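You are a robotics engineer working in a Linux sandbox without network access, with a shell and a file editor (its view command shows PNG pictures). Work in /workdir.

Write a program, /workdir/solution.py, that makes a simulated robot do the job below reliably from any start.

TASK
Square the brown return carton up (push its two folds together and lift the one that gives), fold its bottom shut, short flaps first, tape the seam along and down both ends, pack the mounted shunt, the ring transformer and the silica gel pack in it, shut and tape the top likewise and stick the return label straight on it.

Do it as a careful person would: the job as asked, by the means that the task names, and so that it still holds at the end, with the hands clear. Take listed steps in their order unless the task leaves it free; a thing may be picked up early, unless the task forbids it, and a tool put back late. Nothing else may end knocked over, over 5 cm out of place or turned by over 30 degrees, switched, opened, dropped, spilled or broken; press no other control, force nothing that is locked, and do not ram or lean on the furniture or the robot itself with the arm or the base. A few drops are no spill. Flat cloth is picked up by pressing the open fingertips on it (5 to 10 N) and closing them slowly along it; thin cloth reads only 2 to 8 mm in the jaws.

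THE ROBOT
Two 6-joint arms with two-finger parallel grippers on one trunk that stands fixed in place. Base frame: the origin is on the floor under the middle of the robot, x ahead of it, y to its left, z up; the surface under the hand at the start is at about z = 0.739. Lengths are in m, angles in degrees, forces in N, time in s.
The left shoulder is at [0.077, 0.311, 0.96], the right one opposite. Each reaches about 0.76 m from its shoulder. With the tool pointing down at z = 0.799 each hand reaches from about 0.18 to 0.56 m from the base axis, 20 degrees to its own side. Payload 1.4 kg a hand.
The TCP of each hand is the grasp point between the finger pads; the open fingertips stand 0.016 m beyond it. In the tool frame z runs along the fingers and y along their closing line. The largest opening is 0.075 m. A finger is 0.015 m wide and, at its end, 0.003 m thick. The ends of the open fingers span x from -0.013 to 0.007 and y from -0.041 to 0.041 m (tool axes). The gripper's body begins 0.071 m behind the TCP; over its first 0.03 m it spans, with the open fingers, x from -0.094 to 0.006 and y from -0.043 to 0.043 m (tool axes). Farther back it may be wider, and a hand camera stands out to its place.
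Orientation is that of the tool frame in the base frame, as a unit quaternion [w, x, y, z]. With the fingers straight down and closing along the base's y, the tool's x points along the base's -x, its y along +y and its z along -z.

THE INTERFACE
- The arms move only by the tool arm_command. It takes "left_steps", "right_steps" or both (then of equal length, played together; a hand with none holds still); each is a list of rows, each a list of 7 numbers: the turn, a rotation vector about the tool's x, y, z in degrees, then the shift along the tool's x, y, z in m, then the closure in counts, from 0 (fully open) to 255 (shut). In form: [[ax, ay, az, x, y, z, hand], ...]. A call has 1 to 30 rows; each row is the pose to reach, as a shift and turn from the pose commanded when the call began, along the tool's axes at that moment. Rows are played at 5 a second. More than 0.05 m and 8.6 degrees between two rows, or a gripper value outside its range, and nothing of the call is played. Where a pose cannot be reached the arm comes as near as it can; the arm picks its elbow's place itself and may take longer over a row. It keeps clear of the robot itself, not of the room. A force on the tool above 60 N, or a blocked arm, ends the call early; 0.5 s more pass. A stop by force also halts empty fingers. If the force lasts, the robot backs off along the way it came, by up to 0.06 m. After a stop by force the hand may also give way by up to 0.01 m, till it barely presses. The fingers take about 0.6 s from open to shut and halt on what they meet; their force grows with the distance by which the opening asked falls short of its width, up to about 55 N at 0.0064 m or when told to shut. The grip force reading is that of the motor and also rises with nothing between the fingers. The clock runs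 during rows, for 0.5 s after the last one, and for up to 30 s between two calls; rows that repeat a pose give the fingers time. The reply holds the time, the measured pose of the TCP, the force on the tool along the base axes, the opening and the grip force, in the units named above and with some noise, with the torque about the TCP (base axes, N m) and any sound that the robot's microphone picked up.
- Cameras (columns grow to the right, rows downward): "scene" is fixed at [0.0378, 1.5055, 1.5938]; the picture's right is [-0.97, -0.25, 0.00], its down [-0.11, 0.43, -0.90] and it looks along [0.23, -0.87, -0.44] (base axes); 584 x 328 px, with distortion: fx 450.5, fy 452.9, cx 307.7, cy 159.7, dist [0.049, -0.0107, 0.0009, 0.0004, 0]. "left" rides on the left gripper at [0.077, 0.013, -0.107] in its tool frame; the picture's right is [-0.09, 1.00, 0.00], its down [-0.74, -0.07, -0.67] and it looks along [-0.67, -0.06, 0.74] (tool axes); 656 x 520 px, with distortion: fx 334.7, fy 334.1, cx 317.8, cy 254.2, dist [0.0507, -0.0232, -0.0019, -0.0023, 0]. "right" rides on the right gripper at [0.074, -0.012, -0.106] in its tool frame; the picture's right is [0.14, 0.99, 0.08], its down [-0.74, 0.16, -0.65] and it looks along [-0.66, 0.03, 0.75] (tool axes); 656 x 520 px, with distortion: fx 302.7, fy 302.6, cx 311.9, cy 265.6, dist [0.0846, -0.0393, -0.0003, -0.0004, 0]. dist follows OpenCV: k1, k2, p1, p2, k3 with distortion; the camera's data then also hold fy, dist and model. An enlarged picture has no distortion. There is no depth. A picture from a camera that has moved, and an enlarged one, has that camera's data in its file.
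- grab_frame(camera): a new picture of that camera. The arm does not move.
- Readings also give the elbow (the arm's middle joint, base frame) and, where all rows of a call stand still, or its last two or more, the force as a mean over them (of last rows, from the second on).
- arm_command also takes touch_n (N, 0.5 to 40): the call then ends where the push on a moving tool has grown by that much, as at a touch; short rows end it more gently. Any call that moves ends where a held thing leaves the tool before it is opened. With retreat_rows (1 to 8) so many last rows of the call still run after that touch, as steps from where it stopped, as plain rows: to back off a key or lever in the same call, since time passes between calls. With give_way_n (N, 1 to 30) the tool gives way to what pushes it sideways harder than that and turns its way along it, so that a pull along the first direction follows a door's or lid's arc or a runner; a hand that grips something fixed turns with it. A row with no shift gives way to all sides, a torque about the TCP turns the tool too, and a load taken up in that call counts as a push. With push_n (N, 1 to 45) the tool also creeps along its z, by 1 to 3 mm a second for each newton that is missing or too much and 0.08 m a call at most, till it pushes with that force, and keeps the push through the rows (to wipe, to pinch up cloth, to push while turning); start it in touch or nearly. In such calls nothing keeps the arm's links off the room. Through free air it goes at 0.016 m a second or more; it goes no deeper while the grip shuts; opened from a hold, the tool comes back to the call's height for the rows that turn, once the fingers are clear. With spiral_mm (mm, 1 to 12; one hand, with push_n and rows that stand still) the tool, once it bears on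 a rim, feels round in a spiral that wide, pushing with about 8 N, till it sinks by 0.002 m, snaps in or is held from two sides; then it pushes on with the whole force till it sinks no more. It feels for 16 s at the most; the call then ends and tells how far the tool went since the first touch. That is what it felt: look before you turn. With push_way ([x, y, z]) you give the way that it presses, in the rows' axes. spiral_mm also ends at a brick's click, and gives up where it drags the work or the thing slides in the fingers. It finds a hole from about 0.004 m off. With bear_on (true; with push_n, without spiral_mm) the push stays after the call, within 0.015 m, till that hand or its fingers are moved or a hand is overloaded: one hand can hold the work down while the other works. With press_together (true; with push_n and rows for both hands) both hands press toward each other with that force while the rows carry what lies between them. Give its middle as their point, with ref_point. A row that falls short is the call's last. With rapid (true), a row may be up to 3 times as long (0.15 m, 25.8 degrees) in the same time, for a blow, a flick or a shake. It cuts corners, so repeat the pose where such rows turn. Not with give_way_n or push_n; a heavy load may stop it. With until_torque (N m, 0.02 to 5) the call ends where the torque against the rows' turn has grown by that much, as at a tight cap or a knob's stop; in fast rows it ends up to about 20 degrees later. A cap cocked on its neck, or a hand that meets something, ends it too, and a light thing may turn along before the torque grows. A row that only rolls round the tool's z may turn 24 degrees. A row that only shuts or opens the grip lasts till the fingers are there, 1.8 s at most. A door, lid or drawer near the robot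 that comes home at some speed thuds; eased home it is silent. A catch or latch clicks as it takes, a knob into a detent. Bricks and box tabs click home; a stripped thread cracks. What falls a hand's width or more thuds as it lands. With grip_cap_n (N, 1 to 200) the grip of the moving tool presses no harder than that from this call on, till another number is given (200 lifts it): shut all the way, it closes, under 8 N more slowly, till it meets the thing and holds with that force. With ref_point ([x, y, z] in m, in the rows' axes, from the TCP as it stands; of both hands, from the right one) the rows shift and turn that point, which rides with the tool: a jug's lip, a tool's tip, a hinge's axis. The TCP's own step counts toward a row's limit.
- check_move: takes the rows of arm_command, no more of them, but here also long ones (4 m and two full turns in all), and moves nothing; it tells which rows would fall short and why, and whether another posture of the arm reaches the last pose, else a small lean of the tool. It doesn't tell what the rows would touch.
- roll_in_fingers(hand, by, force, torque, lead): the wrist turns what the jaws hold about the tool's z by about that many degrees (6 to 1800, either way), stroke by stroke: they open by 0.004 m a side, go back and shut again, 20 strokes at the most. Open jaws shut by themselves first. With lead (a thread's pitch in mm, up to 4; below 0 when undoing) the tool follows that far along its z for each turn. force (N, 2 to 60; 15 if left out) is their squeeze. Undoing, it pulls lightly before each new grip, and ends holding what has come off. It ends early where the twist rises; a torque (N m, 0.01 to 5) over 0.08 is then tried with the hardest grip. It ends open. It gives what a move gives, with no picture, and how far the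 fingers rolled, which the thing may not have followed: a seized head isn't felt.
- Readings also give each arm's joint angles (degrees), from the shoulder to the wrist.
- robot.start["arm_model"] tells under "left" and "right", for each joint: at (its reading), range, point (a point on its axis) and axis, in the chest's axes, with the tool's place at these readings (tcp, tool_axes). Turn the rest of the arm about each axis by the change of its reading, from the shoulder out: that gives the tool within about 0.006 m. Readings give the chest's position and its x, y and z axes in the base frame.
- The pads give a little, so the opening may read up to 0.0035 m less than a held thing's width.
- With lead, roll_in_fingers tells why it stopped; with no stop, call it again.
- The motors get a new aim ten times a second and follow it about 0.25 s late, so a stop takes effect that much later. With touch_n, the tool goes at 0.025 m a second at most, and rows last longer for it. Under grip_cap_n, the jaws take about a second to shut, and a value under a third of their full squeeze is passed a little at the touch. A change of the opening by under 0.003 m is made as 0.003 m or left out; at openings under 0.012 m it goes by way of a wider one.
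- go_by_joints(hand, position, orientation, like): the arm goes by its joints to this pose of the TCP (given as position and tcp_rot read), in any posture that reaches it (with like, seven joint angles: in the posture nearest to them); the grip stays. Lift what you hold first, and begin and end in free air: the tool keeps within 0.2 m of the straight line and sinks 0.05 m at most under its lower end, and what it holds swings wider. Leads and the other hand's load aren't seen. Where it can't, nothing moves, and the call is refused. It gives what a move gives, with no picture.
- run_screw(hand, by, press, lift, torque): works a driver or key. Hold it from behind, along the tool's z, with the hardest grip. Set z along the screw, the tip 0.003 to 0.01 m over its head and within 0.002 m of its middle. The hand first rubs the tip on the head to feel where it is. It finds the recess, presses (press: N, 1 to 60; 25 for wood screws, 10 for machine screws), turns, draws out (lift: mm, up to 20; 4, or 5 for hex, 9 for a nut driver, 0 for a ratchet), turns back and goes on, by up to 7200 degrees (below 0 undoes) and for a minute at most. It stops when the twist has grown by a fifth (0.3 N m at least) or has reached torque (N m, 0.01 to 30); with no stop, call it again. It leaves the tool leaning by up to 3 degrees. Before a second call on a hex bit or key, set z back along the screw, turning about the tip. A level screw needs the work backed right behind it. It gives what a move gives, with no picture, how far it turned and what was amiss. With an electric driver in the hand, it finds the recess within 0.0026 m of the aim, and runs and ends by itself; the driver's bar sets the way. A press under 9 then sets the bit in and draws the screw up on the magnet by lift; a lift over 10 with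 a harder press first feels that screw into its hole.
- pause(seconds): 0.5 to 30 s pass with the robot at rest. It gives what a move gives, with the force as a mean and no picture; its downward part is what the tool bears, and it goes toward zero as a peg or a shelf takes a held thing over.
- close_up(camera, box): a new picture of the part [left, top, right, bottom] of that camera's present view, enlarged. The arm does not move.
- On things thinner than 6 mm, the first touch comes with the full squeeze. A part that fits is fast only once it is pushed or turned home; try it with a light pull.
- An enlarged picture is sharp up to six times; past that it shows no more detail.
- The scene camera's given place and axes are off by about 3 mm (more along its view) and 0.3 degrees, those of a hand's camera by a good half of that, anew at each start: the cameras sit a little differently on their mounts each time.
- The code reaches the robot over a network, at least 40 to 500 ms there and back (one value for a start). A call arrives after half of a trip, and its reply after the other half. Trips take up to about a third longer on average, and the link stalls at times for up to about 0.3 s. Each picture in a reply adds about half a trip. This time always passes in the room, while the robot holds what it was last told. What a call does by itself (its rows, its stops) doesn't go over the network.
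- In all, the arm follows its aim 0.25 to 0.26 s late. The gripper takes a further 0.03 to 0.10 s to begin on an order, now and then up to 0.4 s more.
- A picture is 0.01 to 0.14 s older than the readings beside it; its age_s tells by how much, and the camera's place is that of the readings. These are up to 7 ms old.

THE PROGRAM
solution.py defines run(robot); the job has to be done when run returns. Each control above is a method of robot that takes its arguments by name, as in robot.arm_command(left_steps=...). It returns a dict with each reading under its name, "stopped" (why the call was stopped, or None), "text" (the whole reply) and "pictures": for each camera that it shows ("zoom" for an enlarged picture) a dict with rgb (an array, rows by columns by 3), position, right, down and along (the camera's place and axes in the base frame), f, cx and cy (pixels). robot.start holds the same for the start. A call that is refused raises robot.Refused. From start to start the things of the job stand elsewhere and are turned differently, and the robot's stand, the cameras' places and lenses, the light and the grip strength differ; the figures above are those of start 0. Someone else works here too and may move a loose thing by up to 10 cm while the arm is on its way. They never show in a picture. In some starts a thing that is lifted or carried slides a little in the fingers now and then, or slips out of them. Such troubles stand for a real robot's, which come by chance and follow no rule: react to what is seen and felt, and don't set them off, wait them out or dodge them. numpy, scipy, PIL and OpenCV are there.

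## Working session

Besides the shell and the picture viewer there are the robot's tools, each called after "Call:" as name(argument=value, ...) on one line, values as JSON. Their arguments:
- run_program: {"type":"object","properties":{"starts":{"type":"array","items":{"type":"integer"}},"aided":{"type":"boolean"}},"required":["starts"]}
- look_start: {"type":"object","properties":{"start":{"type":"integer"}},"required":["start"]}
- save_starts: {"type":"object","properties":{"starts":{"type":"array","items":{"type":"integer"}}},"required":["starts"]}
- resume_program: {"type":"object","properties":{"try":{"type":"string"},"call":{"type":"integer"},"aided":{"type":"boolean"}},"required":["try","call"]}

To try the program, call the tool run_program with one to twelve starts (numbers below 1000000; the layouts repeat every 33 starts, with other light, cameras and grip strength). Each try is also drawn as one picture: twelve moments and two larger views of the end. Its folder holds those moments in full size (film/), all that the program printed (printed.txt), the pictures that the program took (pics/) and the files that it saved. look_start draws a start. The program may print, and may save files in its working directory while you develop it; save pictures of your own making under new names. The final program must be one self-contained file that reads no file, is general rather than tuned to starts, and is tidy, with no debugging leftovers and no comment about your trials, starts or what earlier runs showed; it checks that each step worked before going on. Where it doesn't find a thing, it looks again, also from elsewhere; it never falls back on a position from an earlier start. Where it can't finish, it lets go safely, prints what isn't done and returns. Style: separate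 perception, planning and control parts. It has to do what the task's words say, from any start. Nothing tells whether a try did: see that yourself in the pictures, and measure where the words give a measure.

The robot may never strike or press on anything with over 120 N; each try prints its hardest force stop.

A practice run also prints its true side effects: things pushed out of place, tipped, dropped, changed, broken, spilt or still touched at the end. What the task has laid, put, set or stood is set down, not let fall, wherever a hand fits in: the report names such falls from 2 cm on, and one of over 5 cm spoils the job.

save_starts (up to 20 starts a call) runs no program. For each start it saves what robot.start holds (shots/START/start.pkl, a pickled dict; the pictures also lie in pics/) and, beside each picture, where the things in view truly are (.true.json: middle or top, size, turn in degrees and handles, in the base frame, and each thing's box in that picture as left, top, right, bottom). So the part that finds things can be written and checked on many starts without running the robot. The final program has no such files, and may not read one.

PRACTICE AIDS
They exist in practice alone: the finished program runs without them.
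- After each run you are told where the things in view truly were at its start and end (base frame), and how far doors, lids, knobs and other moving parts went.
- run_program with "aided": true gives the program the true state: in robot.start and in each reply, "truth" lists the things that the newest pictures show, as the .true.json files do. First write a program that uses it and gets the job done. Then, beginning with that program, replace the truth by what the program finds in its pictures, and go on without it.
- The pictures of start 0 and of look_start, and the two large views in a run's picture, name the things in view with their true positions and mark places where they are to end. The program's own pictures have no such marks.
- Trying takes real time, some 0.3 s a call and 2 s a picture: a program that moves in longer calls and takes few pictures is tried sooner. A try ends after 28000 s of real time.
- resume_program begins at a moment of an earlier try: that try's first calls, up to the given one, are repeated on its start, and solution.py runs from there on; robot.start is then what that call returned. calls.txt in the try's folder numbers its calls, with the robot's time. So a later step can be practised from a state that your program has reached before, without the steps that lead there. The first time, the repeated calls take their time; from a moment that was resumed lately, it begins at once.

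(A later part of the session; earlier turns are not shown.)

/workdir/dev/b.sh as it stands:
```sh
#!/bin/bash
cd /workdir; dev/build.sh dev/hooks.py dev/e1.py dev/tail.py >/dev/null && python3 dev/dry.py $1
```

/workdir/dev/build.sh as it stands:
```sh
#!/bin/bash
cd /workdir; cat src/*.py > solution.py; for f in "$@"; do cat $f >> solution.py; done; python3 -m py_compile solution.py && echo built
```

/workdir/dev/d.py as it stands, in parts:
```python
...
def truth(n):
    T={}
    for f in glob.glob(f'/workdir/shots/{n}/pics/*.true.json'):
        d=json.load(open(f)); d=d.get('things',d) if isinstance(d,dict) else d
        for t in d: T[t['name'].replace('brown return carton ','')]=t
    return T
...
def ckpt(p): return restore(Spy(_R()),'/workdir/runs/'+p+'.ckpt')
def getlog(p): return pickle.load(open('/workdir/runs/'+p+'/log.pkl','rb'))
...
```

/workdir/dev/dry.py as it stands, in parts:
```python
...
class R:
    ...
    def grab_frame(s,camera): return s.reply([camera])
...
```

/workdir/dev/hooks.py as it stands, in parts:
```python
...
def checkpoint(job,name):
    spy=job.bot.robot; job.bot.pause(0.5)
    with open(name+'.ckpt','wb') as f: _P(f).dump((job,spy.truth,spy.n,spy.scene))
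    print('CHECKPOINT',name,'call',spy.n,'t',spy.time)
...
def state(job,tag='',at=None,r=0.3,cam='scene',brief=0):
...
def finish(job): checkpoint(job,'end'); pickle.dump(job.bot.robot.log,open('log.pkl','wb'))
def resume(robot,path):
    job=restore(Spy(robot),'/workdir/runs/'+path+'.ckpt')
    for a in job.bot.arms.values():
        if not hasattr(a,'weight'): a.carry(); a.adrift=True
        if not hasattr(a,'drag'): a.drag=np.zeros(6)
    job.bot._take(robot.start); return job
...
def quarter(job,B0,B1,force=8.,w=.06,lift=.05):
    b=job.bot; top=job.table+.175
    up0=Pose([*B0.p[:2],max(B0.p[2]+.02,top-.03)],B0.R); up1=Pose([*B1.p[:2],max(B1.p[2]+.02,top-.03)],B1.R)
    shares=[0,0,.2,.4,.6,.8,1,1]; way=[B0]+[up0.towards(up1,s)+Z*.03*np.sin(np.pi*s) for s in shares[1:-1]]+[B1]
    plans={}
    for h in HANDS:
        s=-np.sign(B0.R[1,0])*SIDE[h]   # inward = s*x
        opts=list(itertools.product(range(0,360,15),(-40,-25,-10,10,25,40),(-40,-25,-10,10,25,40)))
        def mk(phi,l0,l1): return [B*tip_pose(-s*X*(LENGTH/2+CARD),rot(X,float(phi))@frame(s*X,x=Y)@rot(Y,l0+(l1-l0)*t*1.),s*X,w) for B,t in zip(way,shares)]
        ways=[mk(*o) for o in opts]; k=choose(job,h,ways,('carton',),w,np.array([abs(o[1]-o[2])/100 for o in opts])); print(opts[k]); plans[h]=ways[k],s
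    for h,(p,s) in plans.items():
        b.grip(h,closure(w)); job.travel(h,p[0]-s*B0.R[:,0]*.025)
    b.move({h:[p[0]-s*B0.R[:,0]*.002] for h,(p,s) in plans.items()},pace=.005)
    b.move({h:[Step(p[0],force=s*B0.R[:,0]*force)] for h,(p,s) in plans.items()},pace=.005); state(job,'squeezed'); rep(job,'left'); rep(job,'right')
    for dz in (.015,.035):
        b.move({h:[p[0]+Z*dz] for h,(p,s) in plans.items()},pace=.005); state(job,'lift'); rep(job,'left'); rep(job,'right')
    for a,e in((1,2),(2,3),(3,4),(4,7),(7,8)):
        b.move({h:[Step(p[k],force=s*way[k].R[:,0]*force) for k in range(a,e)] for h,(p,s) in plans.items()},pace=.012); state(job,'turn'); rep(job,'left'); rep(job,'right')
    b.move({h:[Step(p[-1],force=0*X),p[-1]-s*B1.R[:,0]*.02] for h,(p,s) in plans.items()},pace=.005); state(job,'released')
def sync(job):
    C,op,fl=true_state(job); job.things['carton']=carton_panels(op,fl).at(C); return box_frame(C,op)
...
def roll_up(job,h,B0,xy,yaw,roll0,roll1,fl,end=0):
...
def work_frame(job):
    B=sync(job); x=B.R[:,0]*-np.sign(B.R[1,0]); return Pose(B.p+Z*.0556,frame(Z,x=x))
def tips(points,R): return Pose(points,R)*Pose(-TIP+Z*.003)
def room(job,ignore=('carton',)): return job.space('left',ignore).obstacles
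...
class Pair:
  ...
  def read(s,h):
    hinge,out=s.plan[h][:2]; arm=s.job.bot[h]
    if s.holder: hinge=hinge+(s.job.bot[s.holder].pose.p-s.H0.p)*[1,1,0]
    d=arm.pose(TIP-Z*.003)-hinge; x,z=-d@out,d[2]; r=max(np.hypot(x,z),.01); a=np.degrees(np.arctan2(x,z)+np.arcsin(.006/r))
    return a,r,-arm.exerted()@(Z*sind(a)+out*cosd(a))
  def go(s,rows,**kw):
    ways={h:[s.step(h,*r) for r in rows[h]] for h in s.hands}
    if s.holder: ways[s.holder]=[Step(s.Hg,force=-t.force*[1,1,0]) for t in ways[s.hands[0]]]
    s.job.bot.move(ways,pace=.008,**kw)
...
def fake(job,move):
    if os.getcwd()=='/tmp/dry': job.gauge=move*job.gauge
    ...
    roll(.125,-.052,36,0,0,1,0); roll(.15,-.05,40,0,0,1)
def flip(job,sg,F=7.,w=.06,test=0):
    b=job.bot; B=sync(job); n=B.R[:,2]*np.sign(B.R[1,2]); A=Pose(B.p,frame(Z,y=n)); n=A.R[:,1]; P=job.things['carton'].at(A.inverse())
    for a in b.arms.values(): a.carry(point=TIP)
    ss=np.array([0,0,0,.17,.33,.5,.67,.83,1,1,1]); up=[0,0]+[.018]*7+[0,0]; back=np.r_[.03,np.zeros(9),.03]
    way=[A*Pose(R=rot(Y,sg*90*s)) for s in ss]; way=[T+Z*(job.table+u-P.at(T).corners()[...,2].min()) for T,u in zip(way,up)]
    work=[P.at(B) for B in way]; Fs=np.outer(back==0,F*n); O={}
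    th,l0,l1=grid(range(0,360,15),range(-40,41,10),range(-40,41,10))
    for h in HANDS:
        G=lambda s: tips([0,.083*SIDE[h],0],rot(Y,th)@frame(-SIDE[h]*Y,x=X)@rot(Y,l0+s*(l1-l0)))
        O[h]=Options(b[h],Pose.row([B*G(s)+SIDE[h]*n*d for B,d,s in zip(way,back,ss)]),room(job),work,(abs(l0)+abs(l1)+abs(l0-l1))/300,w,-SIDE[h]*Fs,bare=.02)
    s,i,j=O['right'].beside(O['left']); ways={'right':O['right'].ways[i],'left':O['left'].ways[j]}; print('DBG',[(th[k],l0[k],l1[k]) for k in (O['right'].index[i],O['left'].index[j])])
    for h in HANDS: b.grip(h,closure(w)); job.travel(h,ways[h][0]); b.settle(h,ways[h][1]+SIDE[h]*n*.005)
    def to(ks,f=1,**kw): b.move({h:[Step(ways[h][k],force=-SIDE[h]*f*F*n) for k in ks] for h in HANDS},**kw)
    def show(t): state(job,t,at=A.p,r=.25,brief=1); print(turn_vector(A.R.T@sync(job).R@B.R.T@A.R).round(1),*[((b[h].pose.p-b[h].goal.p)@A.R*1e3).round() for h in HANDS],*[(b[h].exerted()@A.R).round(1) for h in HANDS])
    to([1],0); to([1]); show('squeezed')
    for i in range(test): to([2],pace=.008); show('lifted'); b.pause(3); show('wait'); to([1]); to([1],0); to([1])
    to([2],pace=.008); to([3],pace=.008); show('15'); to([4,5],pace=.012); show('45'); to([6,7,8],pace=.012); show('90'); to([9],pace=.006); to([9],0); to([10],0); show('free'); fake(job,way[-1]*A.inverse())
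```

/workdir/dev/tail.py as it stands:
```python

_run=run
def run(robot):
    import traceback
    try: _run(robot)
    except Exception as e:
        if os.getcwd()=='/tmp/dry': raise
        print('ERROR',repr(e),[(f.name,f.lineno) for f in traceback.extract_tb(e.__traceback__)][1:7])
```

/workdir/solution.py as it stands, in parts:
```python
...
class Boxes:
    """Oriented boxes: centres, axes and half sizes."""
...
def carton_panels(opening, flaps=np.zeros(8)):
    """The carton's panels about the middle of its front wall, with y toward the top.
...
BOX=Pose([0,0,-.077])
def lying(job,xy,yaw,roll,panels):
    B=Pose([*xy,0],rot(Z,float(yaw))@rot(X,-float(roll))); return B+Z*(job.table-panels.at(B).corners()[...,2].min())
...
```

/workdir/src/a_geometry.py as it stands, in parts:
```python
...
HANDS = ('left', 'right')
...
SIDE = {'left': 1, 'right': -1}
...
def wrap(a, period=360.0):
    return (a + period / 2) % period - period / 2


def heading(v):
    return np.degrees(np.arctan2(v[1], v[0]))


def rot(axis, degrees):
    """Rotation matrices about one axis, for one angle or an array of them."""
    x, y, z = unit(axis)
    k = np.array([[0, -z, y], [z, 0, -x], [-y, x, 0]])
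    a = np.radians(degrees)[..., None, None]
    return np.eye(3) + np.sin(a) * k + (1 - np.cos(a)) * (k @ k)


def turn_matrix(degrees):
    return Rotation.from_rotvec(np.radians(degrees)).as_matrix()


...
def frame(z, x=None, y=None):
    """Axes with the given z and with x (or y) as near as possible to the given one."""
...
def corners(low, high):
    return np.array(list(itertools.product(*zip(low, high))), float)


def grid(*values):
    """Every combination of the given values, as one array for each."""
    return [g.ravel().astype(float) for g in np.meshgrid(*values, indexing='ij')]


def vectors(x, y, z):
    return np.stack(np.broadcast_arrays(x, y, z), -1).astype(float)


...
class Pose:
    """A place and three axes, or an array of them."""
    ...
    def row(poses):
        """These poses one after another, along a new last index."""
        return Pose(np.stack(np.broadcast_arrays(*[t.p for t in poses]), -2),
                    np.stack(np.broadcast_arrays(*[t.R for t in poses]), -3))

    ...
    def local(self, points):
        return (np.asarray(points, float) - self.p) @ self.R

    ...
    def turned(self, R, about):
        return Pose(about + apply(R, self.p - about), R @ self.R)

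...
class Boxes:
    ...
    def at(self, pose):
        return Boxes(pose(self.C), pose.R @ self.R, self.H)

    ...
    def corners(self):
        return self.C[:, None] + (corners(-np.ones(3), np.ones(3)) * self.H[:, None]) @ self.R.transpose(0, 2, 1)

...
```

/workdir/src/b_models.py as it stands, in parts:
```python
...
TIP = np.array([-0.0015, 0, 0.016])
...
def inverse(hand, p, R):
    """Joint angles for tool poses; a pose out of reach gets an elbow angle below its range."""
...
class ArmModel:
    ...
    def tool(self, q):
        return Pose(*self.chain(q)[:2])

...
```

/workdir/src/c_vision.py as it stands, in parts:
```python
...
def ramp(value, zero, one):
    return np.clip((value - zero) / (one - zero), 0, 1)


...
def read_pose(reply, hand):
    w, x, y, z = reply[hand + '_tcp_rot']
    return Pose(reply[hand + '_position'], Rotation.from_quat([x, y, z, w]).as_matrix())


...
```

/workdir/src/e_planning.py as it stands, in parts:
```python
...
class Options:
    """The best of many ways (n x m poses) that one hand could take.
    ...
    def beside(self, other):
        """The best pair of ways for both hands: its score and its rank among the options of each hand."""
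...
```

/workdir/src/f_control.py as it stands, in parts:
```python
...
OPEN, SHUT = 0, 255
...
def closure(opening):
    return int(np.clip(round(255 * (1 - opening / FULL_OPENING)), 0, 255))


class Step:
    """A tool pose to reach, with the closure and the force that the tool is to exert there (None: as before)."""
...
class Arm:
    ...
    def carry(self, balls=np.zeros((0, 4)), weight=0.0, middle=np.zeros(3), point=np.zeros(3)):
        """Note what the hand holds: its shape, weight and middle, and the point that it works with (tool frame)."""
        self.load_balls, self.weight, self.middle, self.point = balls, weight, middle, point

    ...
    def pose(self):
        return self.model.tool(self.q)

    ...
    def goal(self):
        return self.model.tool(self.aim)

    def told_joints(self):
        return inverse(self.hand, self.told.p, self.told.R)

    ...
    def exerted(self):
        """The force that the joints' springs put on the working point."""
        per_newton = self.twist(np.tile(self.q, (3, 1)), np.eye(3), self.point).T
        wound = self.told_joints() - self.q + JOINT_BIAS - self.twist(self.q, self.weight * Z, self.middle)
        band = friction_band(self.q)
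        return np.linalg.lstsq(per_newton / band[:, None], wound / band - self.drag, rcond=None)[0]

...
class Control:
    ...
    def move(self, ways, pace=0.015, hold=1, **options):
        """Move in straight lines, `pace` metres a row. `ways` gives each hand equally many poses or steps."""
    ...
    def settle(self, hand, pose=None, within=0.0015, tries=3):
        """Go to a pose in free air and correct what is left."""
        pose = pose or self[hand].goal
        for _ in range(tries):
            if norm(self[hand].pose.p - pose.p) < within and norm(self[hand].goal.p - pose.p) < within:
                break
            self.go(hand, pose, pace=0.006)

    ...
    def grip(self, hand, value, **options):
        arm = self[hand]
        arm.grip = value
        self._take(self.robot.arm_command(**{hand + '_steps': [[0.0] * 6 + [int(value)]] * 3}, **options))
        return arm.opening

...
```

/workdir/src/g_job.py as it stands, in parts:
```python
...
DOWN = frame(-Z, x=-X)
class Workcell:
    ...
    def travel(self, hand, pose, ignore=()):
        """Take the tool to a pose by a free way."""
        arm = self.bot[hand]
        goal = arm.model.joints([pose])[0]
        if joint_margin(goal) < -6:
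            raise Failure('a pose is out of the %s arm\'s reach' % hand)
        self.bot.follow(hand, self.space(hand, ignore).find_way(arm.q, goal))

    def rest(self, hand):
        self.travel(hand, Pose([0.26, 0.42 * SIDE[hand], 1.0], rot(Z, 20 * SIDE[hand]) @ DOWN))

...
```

View /workdir/dev/m.png

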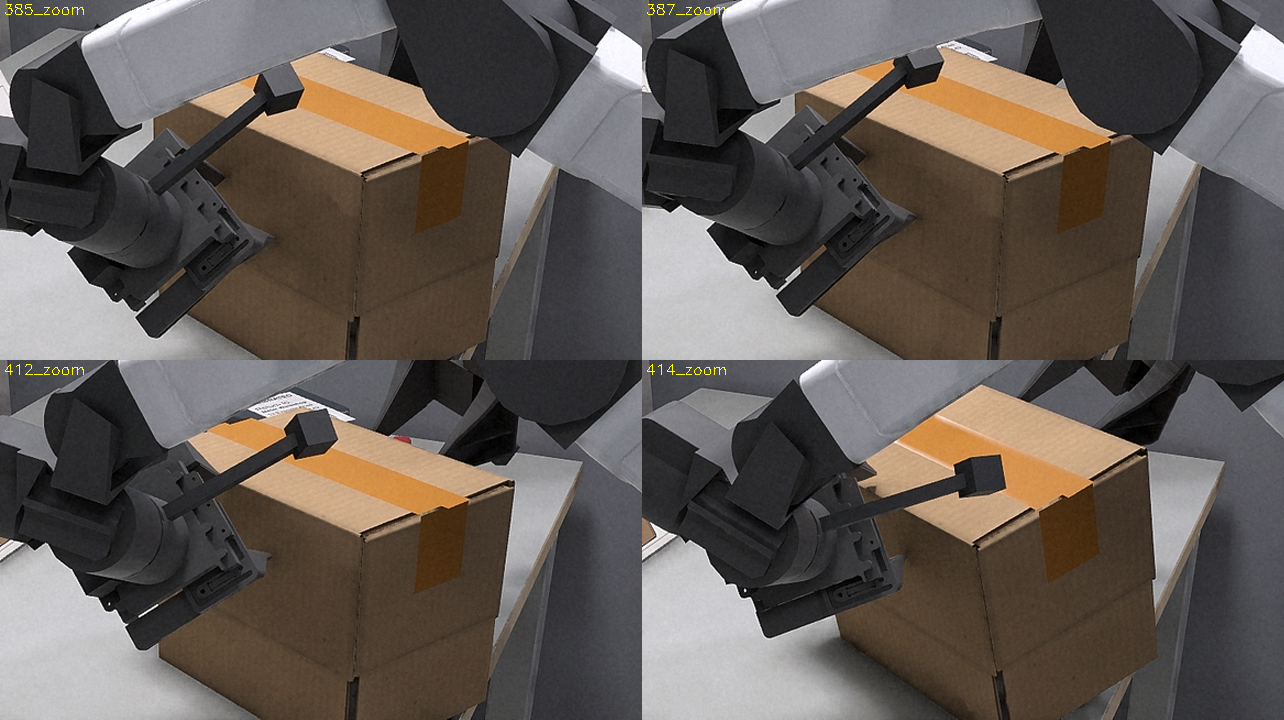

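```bash
cd /workdir && cat > dev/e1.py <<'E'
def run(robot):
    job=resume(robot,'047_start9/end'); b=job.bot; state(job); W=work_frame(job); spy=b.robot
    for a in b.arms.values(): a.carry(point=TIP)
    def where():
        spy.grab_frame(camera='scene'); return np.array(spy.truth['brown return carton']['centre'])
    def place(h,p,n,lean,az):
        sp,az=grid(range(0,360,15),az); T=tips(W(p),W.R@frame(n,x=X)@rot(Z,az)@rot(Y,float(lean))@rot(Z,sp)); n=W.R@n
        o=Options(b[h],Pose.row([T-n*.02,T]),room(job),job.things['carton'],forces=np.outer([0,1],6*n)); print('DBG',o.margins[0].round()); T=o.ways[0][1]
        b.grip(h,SHUT); job.travel(h,T-n*.02); return T,n
    T,n=place('left',[-.03,.02,.003],-Z,35,[30]); b.go('left',T); b.go('left',Step(T,force=22*n))
    h='right'; a=b[h]
    def rub(T,d,pace=.004):
        out=[]
        for s in(1,-1,1):
            b.go(h,T+d*.02*s,pace=pace); out+=[((a.pose.p-a.goal.p)@d*1e3).round(1),(a.exerted()@d).round(1)]
        b.go(h,T); return np.array(out)
    for name,p,n,lean,N in[('top',[-.02,-.055,.003],-Z,40,6),('wall',[0,-.083,-.055],Y,25,5),('wall10',[0,-.083,-.055],Y,12,5)]:
        T,n=place(h,p,n,lean,[270] if name=='top' else range(0,360,30)); ds=[W.R[:,0]]+[Z]*(name!='top')
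        if name!='wall10':
            for d in ds: print(name,'air',rub(T-n*.02,d))
        b.go(h,T); b.go(h,Step(T,force=N*n))
        for d in ds: print(name,rub(T,d),(a.exerted()@n).round(1),where())
        print(name,'slow',rub(T,d,.0015)); b.go(h,Step(T,force=0*Z),T-n*.03)
E
dev/b.sh
```

```text
DBG [ 17. 145.  12.]
DBG [ 26. 152.  25.]
DBG [21. 77. 25.]
DBG [18. 74. 35.]
DRY OK t=183
```

Call:
resume_program(try="047_start9", call=315, aided=true)

```text
start 9: the program ran to its end; ended at 872 s after 70 calls; force stops 0; side effects: ret carton back bottom is still touched; picture: runs/052_start9/film.png
truly, at the start (base frame, m): brown return carton middle [0.489, 0.125, 0.747], turned -80.0 degrees; mounted shunt middle [0.491, 0.417, 0.76], turned -88.0 degrees; brown return carton inside top [0.441, 0.117, 0.824], turned -80.0 degrees; ring transformer middle [0.707, 0.185, 0.764], turned -98.0 degrees; silica gel pack middle [0.705, 0.329, 0.761], turned 49.0 degrees; return label middle [0.583, -0.429, 0.821], turned -127.0 degrees; brown return carton back bottom flap middle [0.423, -0.038, 0.757], turned to 0.0 degrees (shut 90.0, open 0.0); brown return carton left bottom flap middle [0.395, 0.145, 0.754], turned to 0.0 degrees (shut 90.0, open 0.0); brown return carton front bottom flap middle [0.397, 0.109, 0.747], turned to 0.0 degrees (shut 90.0, open 0.0); brown return carton back wall middle [0.515, -0.022, 0.757], turned to 178.0 degrees (shut 90.0, open 0.0); brown return carton left wall middle [0.483, 0.16, 0.754], turned to 2.0 degrees (shut 90.0, open 0.0); brown return carton left top flap middle [0.572, 0.175, 0.754], turned to 0.0 degrees (shut 90.0, open 0.0); brown return carton back top flap middle [0.608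, -0.006, 0.757], turned to 0.0 degrees (shut 90.0, open 0.0); brown return carton front top flap middle [0.582, 0.142, 0.747], turned to 0.0 degrees (shut 90.0, open 0.0); red tape gun middle [0.594, -0.266, 0.775], turned -14.0 degrees
truly, at the end (base frame, m): brown return carton middle [0.418, -0.058, 0.877], turned -32.0 degrees; mounted shunt middle [0.491, 0.417, 0.76], turned -88.0 degrees; brown return carton inside top [0.458, 0.007, 0.927], turned -32.0 degrees; ring transformer middle [0.707, 0.185, 0.764], turned -98.0 degrees; silica gel pack middle [0.705, 0.329, 0.761], turned 49.0 degrees; return label middle [0.583, -0.429, 0.821], turned -127.0 degrees; brown return carton back bottom flap middle [0.484, 0.037, 0.932], turned to 90.4 degrees (shut 90.0, open 0.0); brown return carton left bottom flap middle [0.397, 0.043, 0.927], turned to 92.7 degrees (shut 90.0, open 0.0); brown return carton front bottom flap middle [0.438, -0.025, 0.933], turned to 90.0 degrees (shut 90.0, open 0.0); brown return carton back wall middle [0.504, 0.069, 0.877], turned to 92.5 degrees (shut 90.0, open 0.0); brown return carton front top flap middle [0.417, -0.06, 0.783], turned to -3.3 degrees (shut 90.0, open 0.0); brown return carton left wall middle [0.366, 0.065, 0.877], turned to 87.5 degrees (shut 90.0, open 0.0); brown return carton right wall middle [0.556, -0.053, 0.877], turned to 87.5 degrees (shut 90.0, open 0.0); brown return carton back top flap middle [0.502, 0.067, 0.783], turned to 4.7 degrees (shut 90.0, open 0.0); brown return carton left top flap middle [0.366, 0.065, 0.787], turned to 0.0 degrees (shut 90.0, open 0.0); red tape gun middle [0.437, -0.321, 0.775], turned 95.0 degrees
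truly, parts that move: brown return carton back bottom flap turns from 90 (shut) to 0 (open) degrees: 0 at the start, 0 to 90.4 on the way, 90.4 at the end; brown return carton left bottom flap turns from 90 (shut) to 0 (open) degrees: 0 at the start, 0 to 92.7 on the way, 92.7 at the end; brown return carton front bottom flap turns from 90 (shut) to 0 (open) degrees: 0 at the start, 0 to 90.3 on the way, 90 at the end; brown return carton back wall turns from 90 (shut) to 0 (open) degrees: 178 at the start, 92.5 to 178 on the way, 92.5 at the end; brown return carton left wall turns from 90 (shut) to 0 (open) degrees: 2 at the start, 2 to 87.5 on the way, 87.5 at the end; brown return carton left top flap turns from 90 (shut) to 0 (open) degrees: 0 at the start, 0 to 0 on the way, 0 at the end; brown return carton back top flap turns from 90 (shut) to 0 (open) degrees: 0 at the start, -0.4 to 8 on the way, 4.7 at the end; brown return carton front top flap turns from 90 (shut) to 0 (open) degrees: 0 at the start, -6.7 to 1.6 on the way, -3.3 at the end
STATE  [0.413, -0.062, 0.877] -32.0 90 Fb=90.3 Ft=1.2 Lt=0.0 Bw=92.5 Lw=87.5
DBG [ 17. 145.  12.]
DBG [ 26. 152.  25.]
top air [-0.7  0.2 -0.2  0.2 -1.1  0.2]
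top [-15.3   3.5  15.7  -3.4 -16.6   3.7] 6.8 [ 0.416 -0.061  0.877]
top slow [-16.7   3.5  15.1  -3.6 -17.    3.9]
DBG [21. 77. 25.]
wall air [-1.2  0.1  0.3 -0.3 -0.4  0.2]
wall air [-0.1  3.   0.6  3.   0.6  2.9]
wall [-1.  -1.   0.8 -0.3 -1.  -0.3] 2.3 [ 0.417 -0.059  0.877]
wall [6.6 2.7 6.  2.3 6.5 2.7] -1.4 [ 0.418 -0.058  0.877]
wall slow [8.1 2.1 7.  2.7 8.5 2. ]
DBG [18. 75. 35.]
wall10 [-14.1   2.3  12.1  -1.8 -17.4   3.1] 3.6 [ 0.417 -0.059  0.877]
wall10 [ 3.1  1.7 19.6 -2.4  7.6  0.5] 0.3 [ 0.419 -0.055  0.877]
wall10 slow [ 7.5 -0.1 28.7 -4.5  7.  -0.1]
```

```bash
cd /workdir && cat > dev/t.py <<'E'
exec(open('/workdir/dev/d.py').read())
job=ckpt('047_start9/end'); told={h:job.bot[h].told for h in HANDS}
for n,k,kw,o in getlog('049_start9'):
    for h in HANDS:
        if h+'_steps' in kw:
            r=kw[h+'_steps'][-1]; told[h]=told[h]*Pose(r[3:6],turn_matrix(r[:3]))
            if n in(319,320,321,322,323,324,325,326,328,333,352):
                q=np.array(o[h+'_joint angles'])[[0,1,3,4,5,6]]; p=read_pose(o,h); q=inverse(h,p.p,p.R); print(n,h[0],q.round(),(inverse(h,told[h].p,told[h].R)-q).round(1),o[h+'_force'],o[h+'_moment'])
    if n==326: print(o['text'][:300])
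E
python3 dev/t.py; tail -45 runs/052_start9/calls.txt | cut -c1-100 | head -3; ls runs/052_start9/pics/*.png
```

```text
319 l [ 8. 65. 51. 68. 37. 50.] [ 0.3 -2.2  1.2 -1.3 -1.1  0.8] [7.4, -0.1, -1.6] [0.08, 0.01, -0.03]
320 l [ 8. 65. 51. 68. 37. 50.] [ 0.2 -2.2  1.2 -1.3 -1.2  0.8] [8.1, 0.5, -1.2] [0.08, 0.01, -0.04]
321 l [ 8. 65. 51. 68. 37. 50.] [ 0.2 -2.2  1.3 -1.4 -1.3  0.9] [5.9, 0.0, -2.3] [0.08, -0.02, 0.02]
322 r [-29.   1.  99.  79.  87. -10.] [-0.1 -0.8 -0.7  0.2  0.6  0.7] [-0.7, 1.0, -3.3] [0.0, -0.06, 0.06]
323 r [ 16.   8. 152. -46.  48. -18.] [ 0.2  0.8  0.7 -1.3 -0.9 -0.5] [1.1, -0.8, 2.5] [-0.06, 0.1, -0.08]
324 r [ 19.  12. 148. -46.  51. -17.] [ 0.3  1.2 -1.  -1.2  0.5  1. ] [-3.3, -1.7, 1.4] [-0.05, 0.01, 0.05]
325 l [ 9. 65. 52. 66. 37. 51.] [ 0.5 -2.4  1.8 -1.5 -1.3  0.9] [10.2, 1.5, -1.0] [0.08, -0.01, -0.05]
325 r [ 20.  13. 147. -47.  52. -16.] [ 0.3  1.1 -1.2 -1.1  0.4  0.6] [-4.6, -2.4, 2.2] [0.0, 0.03, 0.09]
326 l [ 9. 64. 53. 65. 37. 51.] [ 2.6 -0.8  0.7  2.  -3.4  0.3] [-0.4, 5.5, -1.2] [0.09, -0.1, 0.01]
326 r [ 20.  13. 147. -47.  52. -16.] [ 1.   0.2 -2.1 -4.3 -1.4  0.2] [-5.4, -6.9, -0.1] [-0.08, 0.05, 0.0]
time: 713.0
left_position: [0.4987, 0.0755, 0.8736]
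left_tcp_rot: [-0.243, -0.332, 0.829, -0.379]
left_force: [-0.4, 5.5, -1.2]
left_moment: [0.09, -0.1, 0.01]
left_grip_width: 0.0605
left_grip_force: 0.1
left_joint angles: [8.9, 63.8, 0.0, 53.5, 65.3, 36.5, 51.2]
left_elbow: [0.3139, 0.2601, 1.076]
328 l [ 9. 64. 50. 70. 36. 51.] [ 2.5 -2.5  1.1  1.6 -3.4  0.3] [3.0, 4.6, -2.1] [0.12, -0.04, -0.03]
328 r [ 20.   8. 146. -42.  52. -16.] [ 0.9 -1.3 -2.4 -2.6 -1.6  0.2] [-4.7, -5.7, -5.0] [0.0, -0.1, -0.09]
333 l [ 9. 63. 53. 65. 37. 51.] [ 0.2  0.3  0.1  0.  -0.8  0.3] [-7.6, 0.9, 0.8] [0.04, -0.05, 0.04]
333 r [ 20.  13. 147. -46.  52. -16.] [0.1 0.3 0.  0.3 0.2 0.1] [0.5, -0.4, 1.3] [-0.01, -0.06, -0.01]
352 l [ 8. 53. 67. 50. 31. 51.] [ 2.4 -1.6  1.1  1.5 -4.  -0.4] [11.0, 5.9, -0.7] [0.11, 0.02, 0.09]
352 r [ 23.   2. 148. -39.  59. -26.] [ 1.3 -1.3 -0.5 -3.2 -0.7 -0.7] [1.1, -3.9, -1.2] [0.04, 0.0, -0.01]
341 762.3 s arm_command
342 764.5 s arm_command
343 767.5 s arm_command
runs/052_start9/pics/374_zoom.png
runs/052_start9/pics/393_scene.png
runs/052_start9/pics/416_scene.png
runs/052_start9/pics/421_scene.png
runs/052_start9/pics/435_scene.png
runs/052_start9/pics/440_scene.png
```

```bash
cd /workdir && python3 - <<'E'
s=open('dev/e1.py').read()
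s=s.replace("def place(h,p,n,lean,az):","def place(h,p,n,lean,az,sp=range(0,360,15),w=0):").replace("grid(range(0,360,15),az)","grid(sp,az)").replace("b.grip(h,SHUT)","b.grip(h,closure(w))")
i=s.index("    for name,p,n,lean,N in")
s=s[:i]+'''    for name,lean,sp,w in[('top',30,0,0),('top',30,180,0),('top',30,90,0),('top',25,0,.04),('top',25,180,.04),('wall',25,0,0),('wall',25,180,0),('wall',25,0,.05)]:
        T,n=place(h,*(([-.02,-.055,.003],-Z) if name=='top' else ([0,-.08,-.055],Y)),lean,range(0,360,15),[sp],w); d=W.R[:,0]
        b.go(h,T); b.go(h,Step(T,force=5*n))
        print(name,lean,sp,w,rub(T,d),(a.exerted()@n).round(1),(a.told_joints()-a.q).round(1),a.q.round()); b.go(h,Step(T,force=0*Z),T-n*.03)
    finish(job)
'''
s=s.replace("[-.03,.02,.003],-Z,35,[30]","[-.03,.04,.003],-Z,40,[60]")
open('dev/e1.py','w').write(s)
E
dev/b.sh
```

```text
DBG [ 30. 127.  12.]
DBG [ 21. 110.  13.]
DBG [ 17. 133.  33.]
DBG [ 43. 131.  27.]
DBG [ 19. 115.  19.]
DBG [ 16. 133.  35.]
DBG [34. 50. 19.]
DBG [-7. 47. 35.]
  File "solution.py", line 1358, in run
    try: _run(robot)
  File "solution.py", line 1350, in run
    T,n=place(h,*(([-.02,-.055,.003],-Z) if name=='top' else ([0,-.08,-.055],Y)),lean,range(0,360,15),[sp],w); d=W.R[:,0]
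  File "solution.py", line 1341, in place
    b.grip(h,closure(w)); job.travel(h,T-n*.02); return T,n
  File "solution.py", line 1012, in travel
    raise Failure('a pose is out of the %s arm\'s reach' % hand)
sol.Failure: a pose is out of the right arm's reach
```

```bash
cd /workdir && sed -i "s/('wall',25,180,0),//" dev/e1.py && dev/b.sh | tail -2
```

```text
DBG [34. 50. 19.]
DRY OK t=164
```

Call:
resume_program(try="047_start9", call=315, aided=true)

```text
start 9: the program ran to its end; ended at 856 s after 71 calls; force stops 0; side effects: ret carton back bottom is still touched; picture: runs/053_start9/film.png
truly, at the start (base frame, m): brown return carton middle [0.489, 0.125, 0.747], turned -80.0 degrees; mounted shunt middle [0.491, 0.417, 0.76], turned -88.0 degrees; brown return carton inside top [0.441, 0.117, 0.824], turned -80.0 degrees; ring transformer middle [0.707, 0.185, 0.764], turned -98.0 degrees; silica gel pack middle [0.705, 0.329, 0.761], turned 49.0 degrees; return label middle [0.583, -0.429, 0.821], turned -127.0 degrees; brown return carton back bottom flap middle [0.423, -0.038, 0.757], turned to 0.0 degrees (shut 90.0, open 0.0); brown return carton left bottom flap middle [0.395, 0.145, 0.754], turned to 0.0 degrees (shut 90.0, open 0.0); brown return carton front bottom flap middle [0.397, 0.109, 0.747], turned to 0.0 degrees (shut 90.0, open 0.0); brown return carton back wall middle [0.515, -0.022, 0.757], turned to 178.0 degrees (shut 90.0, open 0.0); brown return carton left wall middle [0.483, 0.16, 0.754], turned to 2.0 degrees (shut 90.0, open 0.0); brown return carton left top flap middle [0.572, 0.175, 0.754], turned to 0.0 degrees (shut 90.0, open 0.0); brown return carton back top flap middle [0.608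, -0.006, 0.757], turned to 0.0 degrees (shut 90.0, open 0.0); brown return carton front top flap middle [0.582, 0.142, 0.747], turned to 0.0 degrees (shut 90.0, open 0.0); red tape gun middle [0.594, -0.266, 0.775], turned -14.0 degrees
truly, at the end (base frame, m): brown return carton middle [0.415, -0.06, 0.877], turned -32.0 degrees; mounted shunt middle [0.491, 0.417, 0.76], turned -88.0 degrees; brown return carton inside top [0.456, 0.005, 0.927], turned -32.0 degrees; ring transformer middle [0.707, 0.185, 0.764], turned -98.0 degrees; silica gel pack middle [0.705, 0.329, 0.761], turned 49.0 degrees; return label middle [0.583, -0.429, 0.821], turned -127.0 degrees; brown return carton back bottom flap middle [0.481, 0.035, 0.932], turned to 90.4 degrees (shut 90.0, open 0.0); brown return carton left bottom flap middle [0.395, 0.041, 0.927], turned to 92.7 degrees (shut 90.0, open 0.0); brown return carton back wall middle [0.501, 0.068, 0.877], turned to 92.5 degrees (shut 90.0, open 0.0); brown return carton front bottom flap middle [0.435, -0.027, 0.933], turned to 90.1 degrees (shut 90.0, open 0.0); brown return carton front top flap middle [0.415, -0.061, 0.783], turned to -1.2 degrees (shut 90.0, open 0.0); brown return carton left wall middle [0.363, 0.063, 0.877], turned to 87.5 degrees (shut 90.0, open 0.0); brown return carton right wall middle [0.554, -0.055, 0.877], turned to 87.5 degrees (shut 90.0, open 0.0); brown return carton back top flap middle [0.5, 0.066, 0.783], turned to 2.5 degrees (shut 90.0, open 0.0); brown return carton left top flap middle [0.363, 0.063, 0.787], turned to 0.0 degrees (shut 90.0, open 0.0); brown return carton right top flap middle [0.554, -0.055, 0.787], turned to -0.0 degrees (shut 90.0, open 0.0)
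truly, parts that move: brown return carton back bottom flap turns from 90 (shut) to 0 (open) degrees: 0 at the start, 0 to 90.4 on the way, 90.4 at the end; brown return carton left bottom flap turns from 90 (shut) to 0 (open) degrees: 0 at the start, 0 to 92.7 on the way, 92.7 at the end; brown return carton front bottom flap turns from 90 (shut) to 0 (open) degrees: 0 at the start, 0 to 90.3 on the way, 90.1 at the end; brown return carton back wall turns from 90 (shut) to 0 (open) degrees: 178 at the start, 92.5 to 178 on the way, 92.5 at the end; brown return carton left wall turns from 90 (shut) to 0 (open) degrees: 2 at the start, 2 to 87.5 on the way, 87.5 at the end; brown return carton left top flap turns from 90 (shut) to 0 (open) degrees: 0 at the start, 0 to 0 on the way, 0 at the end; brown return carton back top flap turns from 90 (shut) to 0 (open) degrees: 0 at the start, -0.4 to 4.1 on the way, 2.5 at the end; brown return carton front top flap turns from 90 (shut) to 0 (open) degrees: 0 at the start, -2.9 to 1.8 on the way, -1.2 at the end
STATE  [0.413, -0.062, 0.877] -32.0 90 Fb=90.3 Ft=1.2 Lt=0.0 Bw=92.5 Lw=87.5
DBG [ 30. 127.  12.]
DBG [ 21. 110.  13.]
top 30 0 0 [-16.4   6.6   8.9  -3.9 -23.6   8.6] 6.4 [-0.2  2.8  0.3 -0.5 -2.1  0.7] [ 54.  30.  82.  64. 116. -96.]
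DBG [ 16. 133.  33.]
top 30 180 0 [-18.2   3.8  14.3  -3.  -17.8   4.1] 7.8 [ 0.2  0.6  2.3 -0.2 -0.8  0.8] [ 44.  31.  72.  68. 116.  72.]
DBG [ 43. 131.  27.]
top 30 90 0 [-19.2   6.3  11.9  -3.5 -20.4   7.5] 6.1 [ 0.1  0.8  2.1  3.1 -0.3  1.2] [ 46.  12. 105.  33.  95. -75.]
DBG [ 19. 115.  19.]
top 25 0 0.04 [-16.8   6.1   5.8  -3.1 -26.    8.9] 6.3 [-0.3  2.8  1.9 -0.9 -1.1  0.5] [ 52.  30.  80.  67. 110. -98.]
DBG [ 16. 133.  35.]
top 25 180 0.04 [-17.7   2.8  13.9  -2.4 -17.8   2.8] 7.3 [ 0.2  0.5  2.4 -1.6  1.9  1.2] [ 32.  31.  70.  69.  63. -71.]
DBG [34. 50. 19.]
wall 25 0 0 [ 0.7 -0.1  0.9  0.   1.2 -0.2] 4.9 [ 0.9 -1.1 -0.3 -4.1  0.4  0.5] [ 17.  14. 138. -30.  44.  -8.]
DBG [34. 50. 19.]
wall 25 0 0.05 [-0.6  0.1  0.6  0.1 -0.8 -0.1] 5.9 [ 1.1 -1.2  0.1 -4.6  0.7  0.6] [ 17.  14. 137. -30.  44.  -9.]
CHECKPOINT end call 386 t 855.8
```

```bash
cd /workdir && cat > dev/t.py <<'E'
exec(open('/workdir/dev/d.py').read())
job=ckpt('047_start9/end'); told={h:job.bot[h].told for h in HANDS}; h='right'; m=job.bot[h].model
W=job.gauge*Pose([.456,.005,.877+.0556],rot(Z,-32.))
for n,k,kw,o in getlog('053_start9'):
        if h+'_steps' in kw:
            r=kw[h+'_steps'][-1]; told[h]=told[h]*Pose(r[3:6],turn_matrix(r[:3]))
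            if 368<n<378:
                p=read_pose(o,h); q=inverse(h,p.p,p.R); print(n,(W.local(m.tool(q)(TIP))*1e3).round(),(inverse(h,told[h].p,told[h].R)-q).round(1),(o[h+'_force']@W.R).round(1),o[h+'_moment'],(np.array(o['left_position'])@W.R*1e3).round(1))
E
python3 dev/t.py; ls runs/053_start9/film
```

```text
369 [   3. -100.  -56.] [ 0.3 -0.9  1.  -2.1 -0.8 -0.5] [ 2.9  3.5 -1.4] [-0.03, 0.09, -0.1] [348.6 291.8 940.1]
370 [  1. -82. -57.] [ 0.5  1.  -1.2 -1.3  0.8  0.4] [-1.7 -5.   1.1] [-0.07, 0.06, 0.08] [348.6 291.9 940.1]
371 [  2. -80. -56.] [ 1.   0.1 -1.7 -3.7 -0.2 -0.4] [-2.4 -6.9 -0.3] [-0.07, 0.08, -0.01] [348.5 292.5 940.1]
372 [ 23. -79. -54.] [ 0.4  0.9 -1.9 -1.6 -1.3 -0.9] [-5.2 -6.5  1.3] [-0.05, -0.02, -0.11] [348.6 294.2 940.1]
373 [-17. -78. -55.] [ 0.9 -1.4  0.  -4.6  0.3  0.3] [ 3.5 -2.1 -1.8] [-0.07, 0.08, 0.08] [348.6 294.3 940.1]
374 [ 23. -78. -54.] [ 0.3  1.  -1.7 -1.8 -1.4 -0.5] [-4.2 -6.8  0.8] [0.01, -0.06, -0.08] [348.7 294.3 940.1]
375 [  2. -78. -53.] [ 0.9 -1.1 -0.3 -4.1  0.4  0.5] [ 4.7 -1.2 -1.7] [-0.02, 0.08, 0.05] [348.6 294.4 940. ]
376 [   3. -109.  -55.] [-0.3 -0.8  1.2 -0.3 -0.9 -0.5] [ 1.8  3.7 -1.4] [0.01, -0.05, -0.06] [348.8 292.5 940. ]
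377 [   1. -112.  -58.] [-0.3 -0.8  0.7 -0.3 -0.8 -0.5] [ 2.9  3.6 -2.4] [0.0, -0.01, -0.07] [348.8 292.5 940. ]
00_688s.png
01_688s.png
02_724s.png
03_724s.png
04_763s.png
05_763s.png
06_805s.png
07_805s.png
08_848s.png
09_848s.png
10_856s.png
11_856s.png
```

```bash
cd /workdir && python3 - <<'E'
s=open('dev/hooks.py').read()
i=s.index('def flip(')
s=s[:i]+'''def flip(job,xy,yaw,F=5.):
    b=job.bot; B=sync(job); n=B.R[:,0]*np.sign(B.R[1,0]); A=Pose(B.p,frame(Z,y=n)); P=job.things['carton'].at(A.inverse())
    ss=np.array([0,0,.17,.33,.5,.67,.83,1,1]); back=np.r_[.025,np.zeros(7),.025]; da=wrap(yaw-heading(-n))
    way=[Pose(A.p+s*np.r_[xy-A.p[:2],0],rot(Z,da*s)@A.R@rot(Y,90*s)) for s in ss]; way=[T+Z*(job.table-P.at(T).corners()[...,2].min()) for T in way]
    work=[P.at(B) for B in way]; O={}; ns=np.array([T.R[:,1] for T in way])
    tilt,r0,lag,sp=grid((40,50,60),range(-90,1,10),(0,10,20,30),(1,-1))
    for h in HANDS:
        s_=SIDE[h]; b[h].carry(point=TIP)
        G=lambda s: Pose([-.057,.114*s_,.034],rot(Y,r0-lag*ramp(s,.67,1))@rot(X,-s_*tilt)@frame(-Z,y=s_*Y)@rot(Z,90-90*sp))*Pose(-TIP-np.outer(sp,Y)*.0375)
        O[h]=Options(b[h],Pose.row([B*G(s)+s_*B.R[:,1]*(d+.012) for B,d,s in zip(way,back,ss)]),room(job),work,lag/150,.075,-s_*F*ns*(back==0)[:,None],bare=0)
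    s,i,j=O['right'].beside(O['left']); ks={'right':i,'left':j}; ways={h:O[h].ways[ks[h]]-SIDE[h]*.012*ns for h in HANDS}
    for h in HANDS:
        k=O[h].index[ks[h]]; print('DBG',h,tilt[k],r0[k],lag[k],sp[k]); b[h].carry(point=TIP+sp[k]*.0375*Y)
        b.grip(h,OPEN); job.travel(h,ways[h][0]); b.settle(h,ways[h][1]+SIDE[h]*n*.005)
    def to(ks,f=1,**kw): b.move({h:[Step(ways[h][k],force=-SIDE[h]*f*F*ns[k]+.5*Z*(1<k<5)) for k in ks] for h in HANDS},**kw)
    def show(t): state(job,t,at=A.p,r=.25,brief=1); print(*[((b[h].pose.p-b[h].goal.p)@A.R*1e3).round() for h in HANDS],*[(b[h].exerted()@A.R).round(1) for h in HANDS])
    to([1],0); to([1]); show('squeezed')
    to([2],pace=.008); show('15'); to([3,4],pace=.012); show('45'); to([5,6],pace=.012); show('75'); to([7],pace=.006); to([7],0); to([8],0); show('free'); fake(job,way[-1]*A.inverse())
'''
open('dev/hooks.py','w').write(s)
E
for a in "[.45,0],-32" "[.43,0],-60" "[.43,0],-80"; do
cat > dev/e1.py <<E
def run(robot):
    job=resume(robot,'047_start9/end'); b=job.bot; state(job)
    flip(job,$a)
    finish(job)
E
dev/b.sh; done
```

```text
DBG pair [-53.  13.  14.] [21. 26. 10.] 0.097
DBG left 50.0 -30.0 0.0 -1.0
DBG right 40.0 -80.0 30.0 1.0
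  File "solution.py", line 1342, in run
    try: _run(robot)
  File "solution.py", line 1336, in run
    flip(job,[.45,0],-32)
  File "solution.py", line 1329, in flip
    b.grip(h,OPEN); job.travel(h,ways[h][0]); b.settle(h,ways[h][1]+SIDE[h]*n*.005)
  File "solution.py", line 1012, in travel
    raise Failure('a pose is out of the %s arm\'s reach' % hand)
sol.Failure: a pose is out of the right arm's reach

DBG pair [-37.  43.  15.] [18. 33.  9.] 0.085
DBG left 40.0 -40.0 0.0 1.0
DBG right 40.0 -70.0 30.0 1.0
  File "solution.py", line 1342, in run
    try: _run(robot)
  File "solution.py", line 1336, in run
    flip(job,[.43,0],-60)
  File "solution.py", line 1329, in flip
    b.grip(h,OPEN); job.travel(h,ways[h][0]); b.settle(h,ways[h][1]+SIDE[h]*n*.005)
  File "solution.py", line 1012, in travel
    raise Failure('a pose is out of the %s arm\'s reach' % hand)
sol.Failure: a pose is out of the right arm's reach

DBG pair [-31.  49.  15.] [16. 33. 10.] 0.111
DBG left 60.0 -30.0 30.0 1.0
DBG right 40.0 -70.0 10.0 -1.0
  File "solution.py", line 1342, in run
    try: _run(robot)
  File "solution.py", line 1336, in run
    flip(job,[.43,0],-80)
  File "solution.py", line 1329, in flip
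    b.grip(h,OPEN); job.travel(h,ways[h][0]); b.settle(h,ways[h][1]+SIDE[h]*n*.005)
  File "solution.py", line 1012, in travel
    raise Failure('a pose is out of the %s arm\'s reach' % hand)
sol.Failure: a pose is out of the right arm's reach
```

```bash
cd /workdir && cat > dev/e1.py <<E
def run(robot):
    job=resume(robot,'047_start9/end'); b=job.bot; state(job); g=job.gauge; W=work_frame(job)
    for x,y,yaw in itertools.product((.36,.42),(0,),(-60,-75,-90)):
        job.gauge=(Pose().turned(rot(Z,yaw+32.),W.p)+np.r_[[x,y]-W.p[:2],0])*g; print('DBG',x,y,yaw); job.travel=None
        try: flip(job,[x+.02,y],yaw)
        except TypeError: pass
E
dev/b.sh | tr '\n' ' ' | sed 's/DBG 0/\n0/g; s/DBG//g'
```

```text
0.36 0 -60  pair [ 8. 58. 15.] [16. 36. 10.] 0.11  left 50.0 -30.0 10.0 1.0 
0.36 0 -75  pair [ 8. 42. 15.] [16. 46. 10.] 0.119  left 50.0 -30.0 20.0 1.0 
0.36 0 -90  pair [10. 23. 15.] [ 9. 23. 10.] 0.113  left 50.0 -40.0 30.0 1.0 
0.42 0 -60  pair [-3. -6. 15.] [16. 32.  9.] 0.093  left 40.0 -40.0 0.0 1.0 
0.42 0 -75  pair [14. 85. 15.] [16. 38. 10.] 0.114  left 60.0 -30.0 20.0 1.0 
0.42 0 -90  pair [15. 50. 15.] [17. 53. 10.] 0.135  left 60.0 -60.0 30.0 1.0 DRY OK t=8 
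```

```bash
cd /workdir && cat >> dev/hooks.py <<'E'
def slide(job,xy,yaw,F=6.):
    b=job.bot; W=work_frame(job); best=[]; da=wrap(yaw-heading(W.R[:,0]),180)
    M=[Pose().turned(rot(Z,da*s),W.p)+s*np.r_[xy-W.p[:2],0] for s in np.linspace(0,1,5)]
    sp,ln,x=grid(range(0,360,30),range(-30,31,10),(-.05,0,.05)); G=W*tips(vectors(x,0,.003),rot(Z,sp)@DOWN@rot(Y,ln))
    for h in HANDS:
        b[h].carry(point=TIP); o=Options(b[h],Pose.row([G+Z*.025]+[m*G for m in M]+[M[-1]*G+Z*.025]),room(job),cost=abs(ln)/100+abs(x)*5,opening=.075,forces=np.outer([0,1,1,1,1,1,0],-F*Z)); best.append((o.score[0],h,o))
    _,h,o=max(best); w=o.ways[0]; k=o.index[0]; print('DBG slide',h,o.margins[0].round(),sp[k],ln[k],x[k]); b.grip(h,OPEN); job.travel(h,w[0])
    b.go(h,w[1],Step(w[1],force=-F*Z),*w[2:6],pace=.01); b.go(h,Step(w[5],force=0*Z),w[6]); fake(job,M[-1]); job.rest(h); state(job,'slid')
E
cat > dev/e1.py <<E
def run(robot):
    job=resume(robot,'047_start9/end'); b=job.bot; state(job)
    slide(job,[.41,0],-78); flip(job,[.45,0],-78)
    for h in HANDS: sync(job); job.rest(h)
    state(job); checkpoint(job,'side')
    roll_up(job,'right',sync(job),np.array([.43,0]),-50,180,270,[90]*4+[0]*4,1)
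    finish(job)
E
dev/b.sh
```

```text
DBG slide right [ 15. 114.  inf] 90.0 -20.0 0.0
DBG pair [15. 80. 15.] [18. 38. 10.] 0.124
DBG left 60.0 -30.0 30.0 1.0
DBG right 50.0 -70.0 30.0 -1.0
  File "solution.py", line 1353, in run
    try: _run(robot)
  File "solution.py", line 1347, in run
    roll_up(job,'right',sync(job),np.array([.43,0]),-50,180,270,[90]*4+[0]*4,1)
  File "solution.py", line 1181, in roll_up
    k=choose(job,h,ways,('carton',),.03,(el+abs(az)/4)/60+abs(x)*8); print('DBG',sg[k],el[k],az[k],x[k]); w=ways[k]
  File "solution.py", line 1140, in choose
    if not len(good): raise Failure('nothing reachable for %s: %.1f'%(hand,m.max()))
sol.Failure: nothing reachable for right: -47.2
```

```bash
cd /workdir && grep -n "roll_up(job" runs/033_start9/solution.py | tail -1 | cut -c1-200; cat > dev/t.py <<'E'
exec(open('/workdir/dev/d.py').read())
job=ckpt('047_start9/end'); b=job.bot; panels=carton_panels(90).at(BOX); ss=np.linspace(0,1,7)
sg,el,az,x=grid((0,180),(0,10,20),range(-60,61,15),(-.03,0,.03))
G=lambda t: Pose(vectors(x,-.113,.077),rot(Z,az)@rot(X,-el*max(0,1-3*t))@frame(Y,y=Z)@rot(Z,sg))
for x0,y0,yaw0 in itertools.product((.42,.47,.52),(0,),(-50,-65,-80,-90)):
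  out=[]
  for h in HANDS:
    for yaw in(-30,-50,-70,-90,-110,-130):
        way=[lying(job,np.array([x0,y0])*(1-s)+s*np.array([.42,0]),yaw0+s*(yaw-yaw0),s*90,panels)+Z*.015*(0<s<1) for s in ss]
        ways=Pose.row([way[0]*G(0)-.05*way[0].R[:,1]]+[B*G(t) for B,t in zip(way,ss)]+[way[-1]*G(1)+Z*.05])
        o=Options(b[h],ways,Boxes(),opening=.03); out.append('%4d/%3d'%tuple(o.margins[0][:2]))
  print(x0,y0,yaw0,*out)
E
python3 dev/t.py
```

```text
1133:    roll_up(job,'left',B0,np.array([.44,.02]),-50,0,90,np.zeros(8)); sync(job)
0.42 0 -50   15/ 25   15/ 25   15/ 25   19/ 24  -22/  2  -58/  2  -21/  2  -57/  2  -21/ 32    7/ 53    0/ 39    0/ 39
0.42 0 -65   14/ 14   25/  7   17/  7   19/  0  -22/  0  -57/ 26  -21/ -9  -57/ -9  -21/  1    7/ 21    0/ 25    0/ 25
0.42 0 -80   15/-10   26/-11   26/-11    3/ 19  -22/  0  -57/ 18  -22/ 17  -57/  0  -21/  0    3/ 20    8/-11    9/-11
0.42 0 -90   23/-11   16/-11   17/-11    2/ 20  -22/  0  -57/ 20  -30/  0  -57/ 20  -21/  0    3/ 20   18/-11   20/-11
0.47 0 -50   31/ 31   31/ 31   31/ 31   23/ 31  -22/ 22  -58/ 22  -21/ 41  -57/ 41  -21/ 73    7/ 97    3/ 39    6/ 30
0.47 0 -65   30/ 25   30/ 25   28/ 25   23/ 26  -22/ 16  -58/ 16  -21/ 17  -57/ 17  -21/ 33    7/ 39    6/ 34    6/ 34
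0.47 0 -80   28/ 28   28/ 28   17/ 25   19/ 28  -22/  6  -57/ 27  -21/ 25  -57/  6  -21/  2   12/ 29   12/ 29   12/ 29
0.47 0 -90   19/ 24   19/ 24   19/ 24   19/ 24  -22/  6  -57/ 26  -30/ 21  -57/ 26  -21/ -6   18/ 24   18/ 24   18/ 24
0.52 0 -50   32/ 26   32/ 26   32/ 26   23/ 26  -22/ 53  -58/ 53  -21/ 65  -57/ 52  -21/ 73    7/124    0/ 79    9/ 50
0.52 0 -65   36/ 38   35/ 59   33/ 38   23/ 52  -22/ 47  -58/ 47  -21/ 62  -57/ 52  -21/ 73    9/ 59   11/ 64   12/ 53
0.52 0 -80   21/ 48   21/ 48   17/ 46   19/ 53  -22/ 47  -57/ 18  -27/ 35  -57/ 23  -21/ 52   14/ 62   18/ 50   15/ 47
0.52 0 -90   15/ 52   28/ 49   17/ 49   19/ 55  -22/ 48  -57/ 29  -30/ 51  -57/ 19  -21/ 42   19/ 53   18/ 49   19/ 53
```

```bash
cd /workdir && sed -i "s/flip(job,\[.45,0\],-78)/flip(job,[.48,0],-75)/; s/roll_up(job,'right'/roll_up(job,'left'/; s/,-50,180/,-60,180/" dev/e1.py && dev/b.sh
```

```text
DBG slide right [ 15. 114.  inf] 90.0 -20.0 0.0
DBG pair [ 9. 64. 15.] [18. 38. 10.] 0.125
DBG left 60.0 -30.0 30.0 1.0
DBG right 50.0 -80.0 30.0 -1.0
CHOOSE left 24 of 162 margin 27.8 gap 0.030 [[66.0, 19.0, 147.0, -55.0, 111.0, -82.0], [23.0, 20.0, 102.0, 4.0, 60.0, -21.0]]
DBG 180.0 20.0 60.0 0.0
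DRY OK t=92
```

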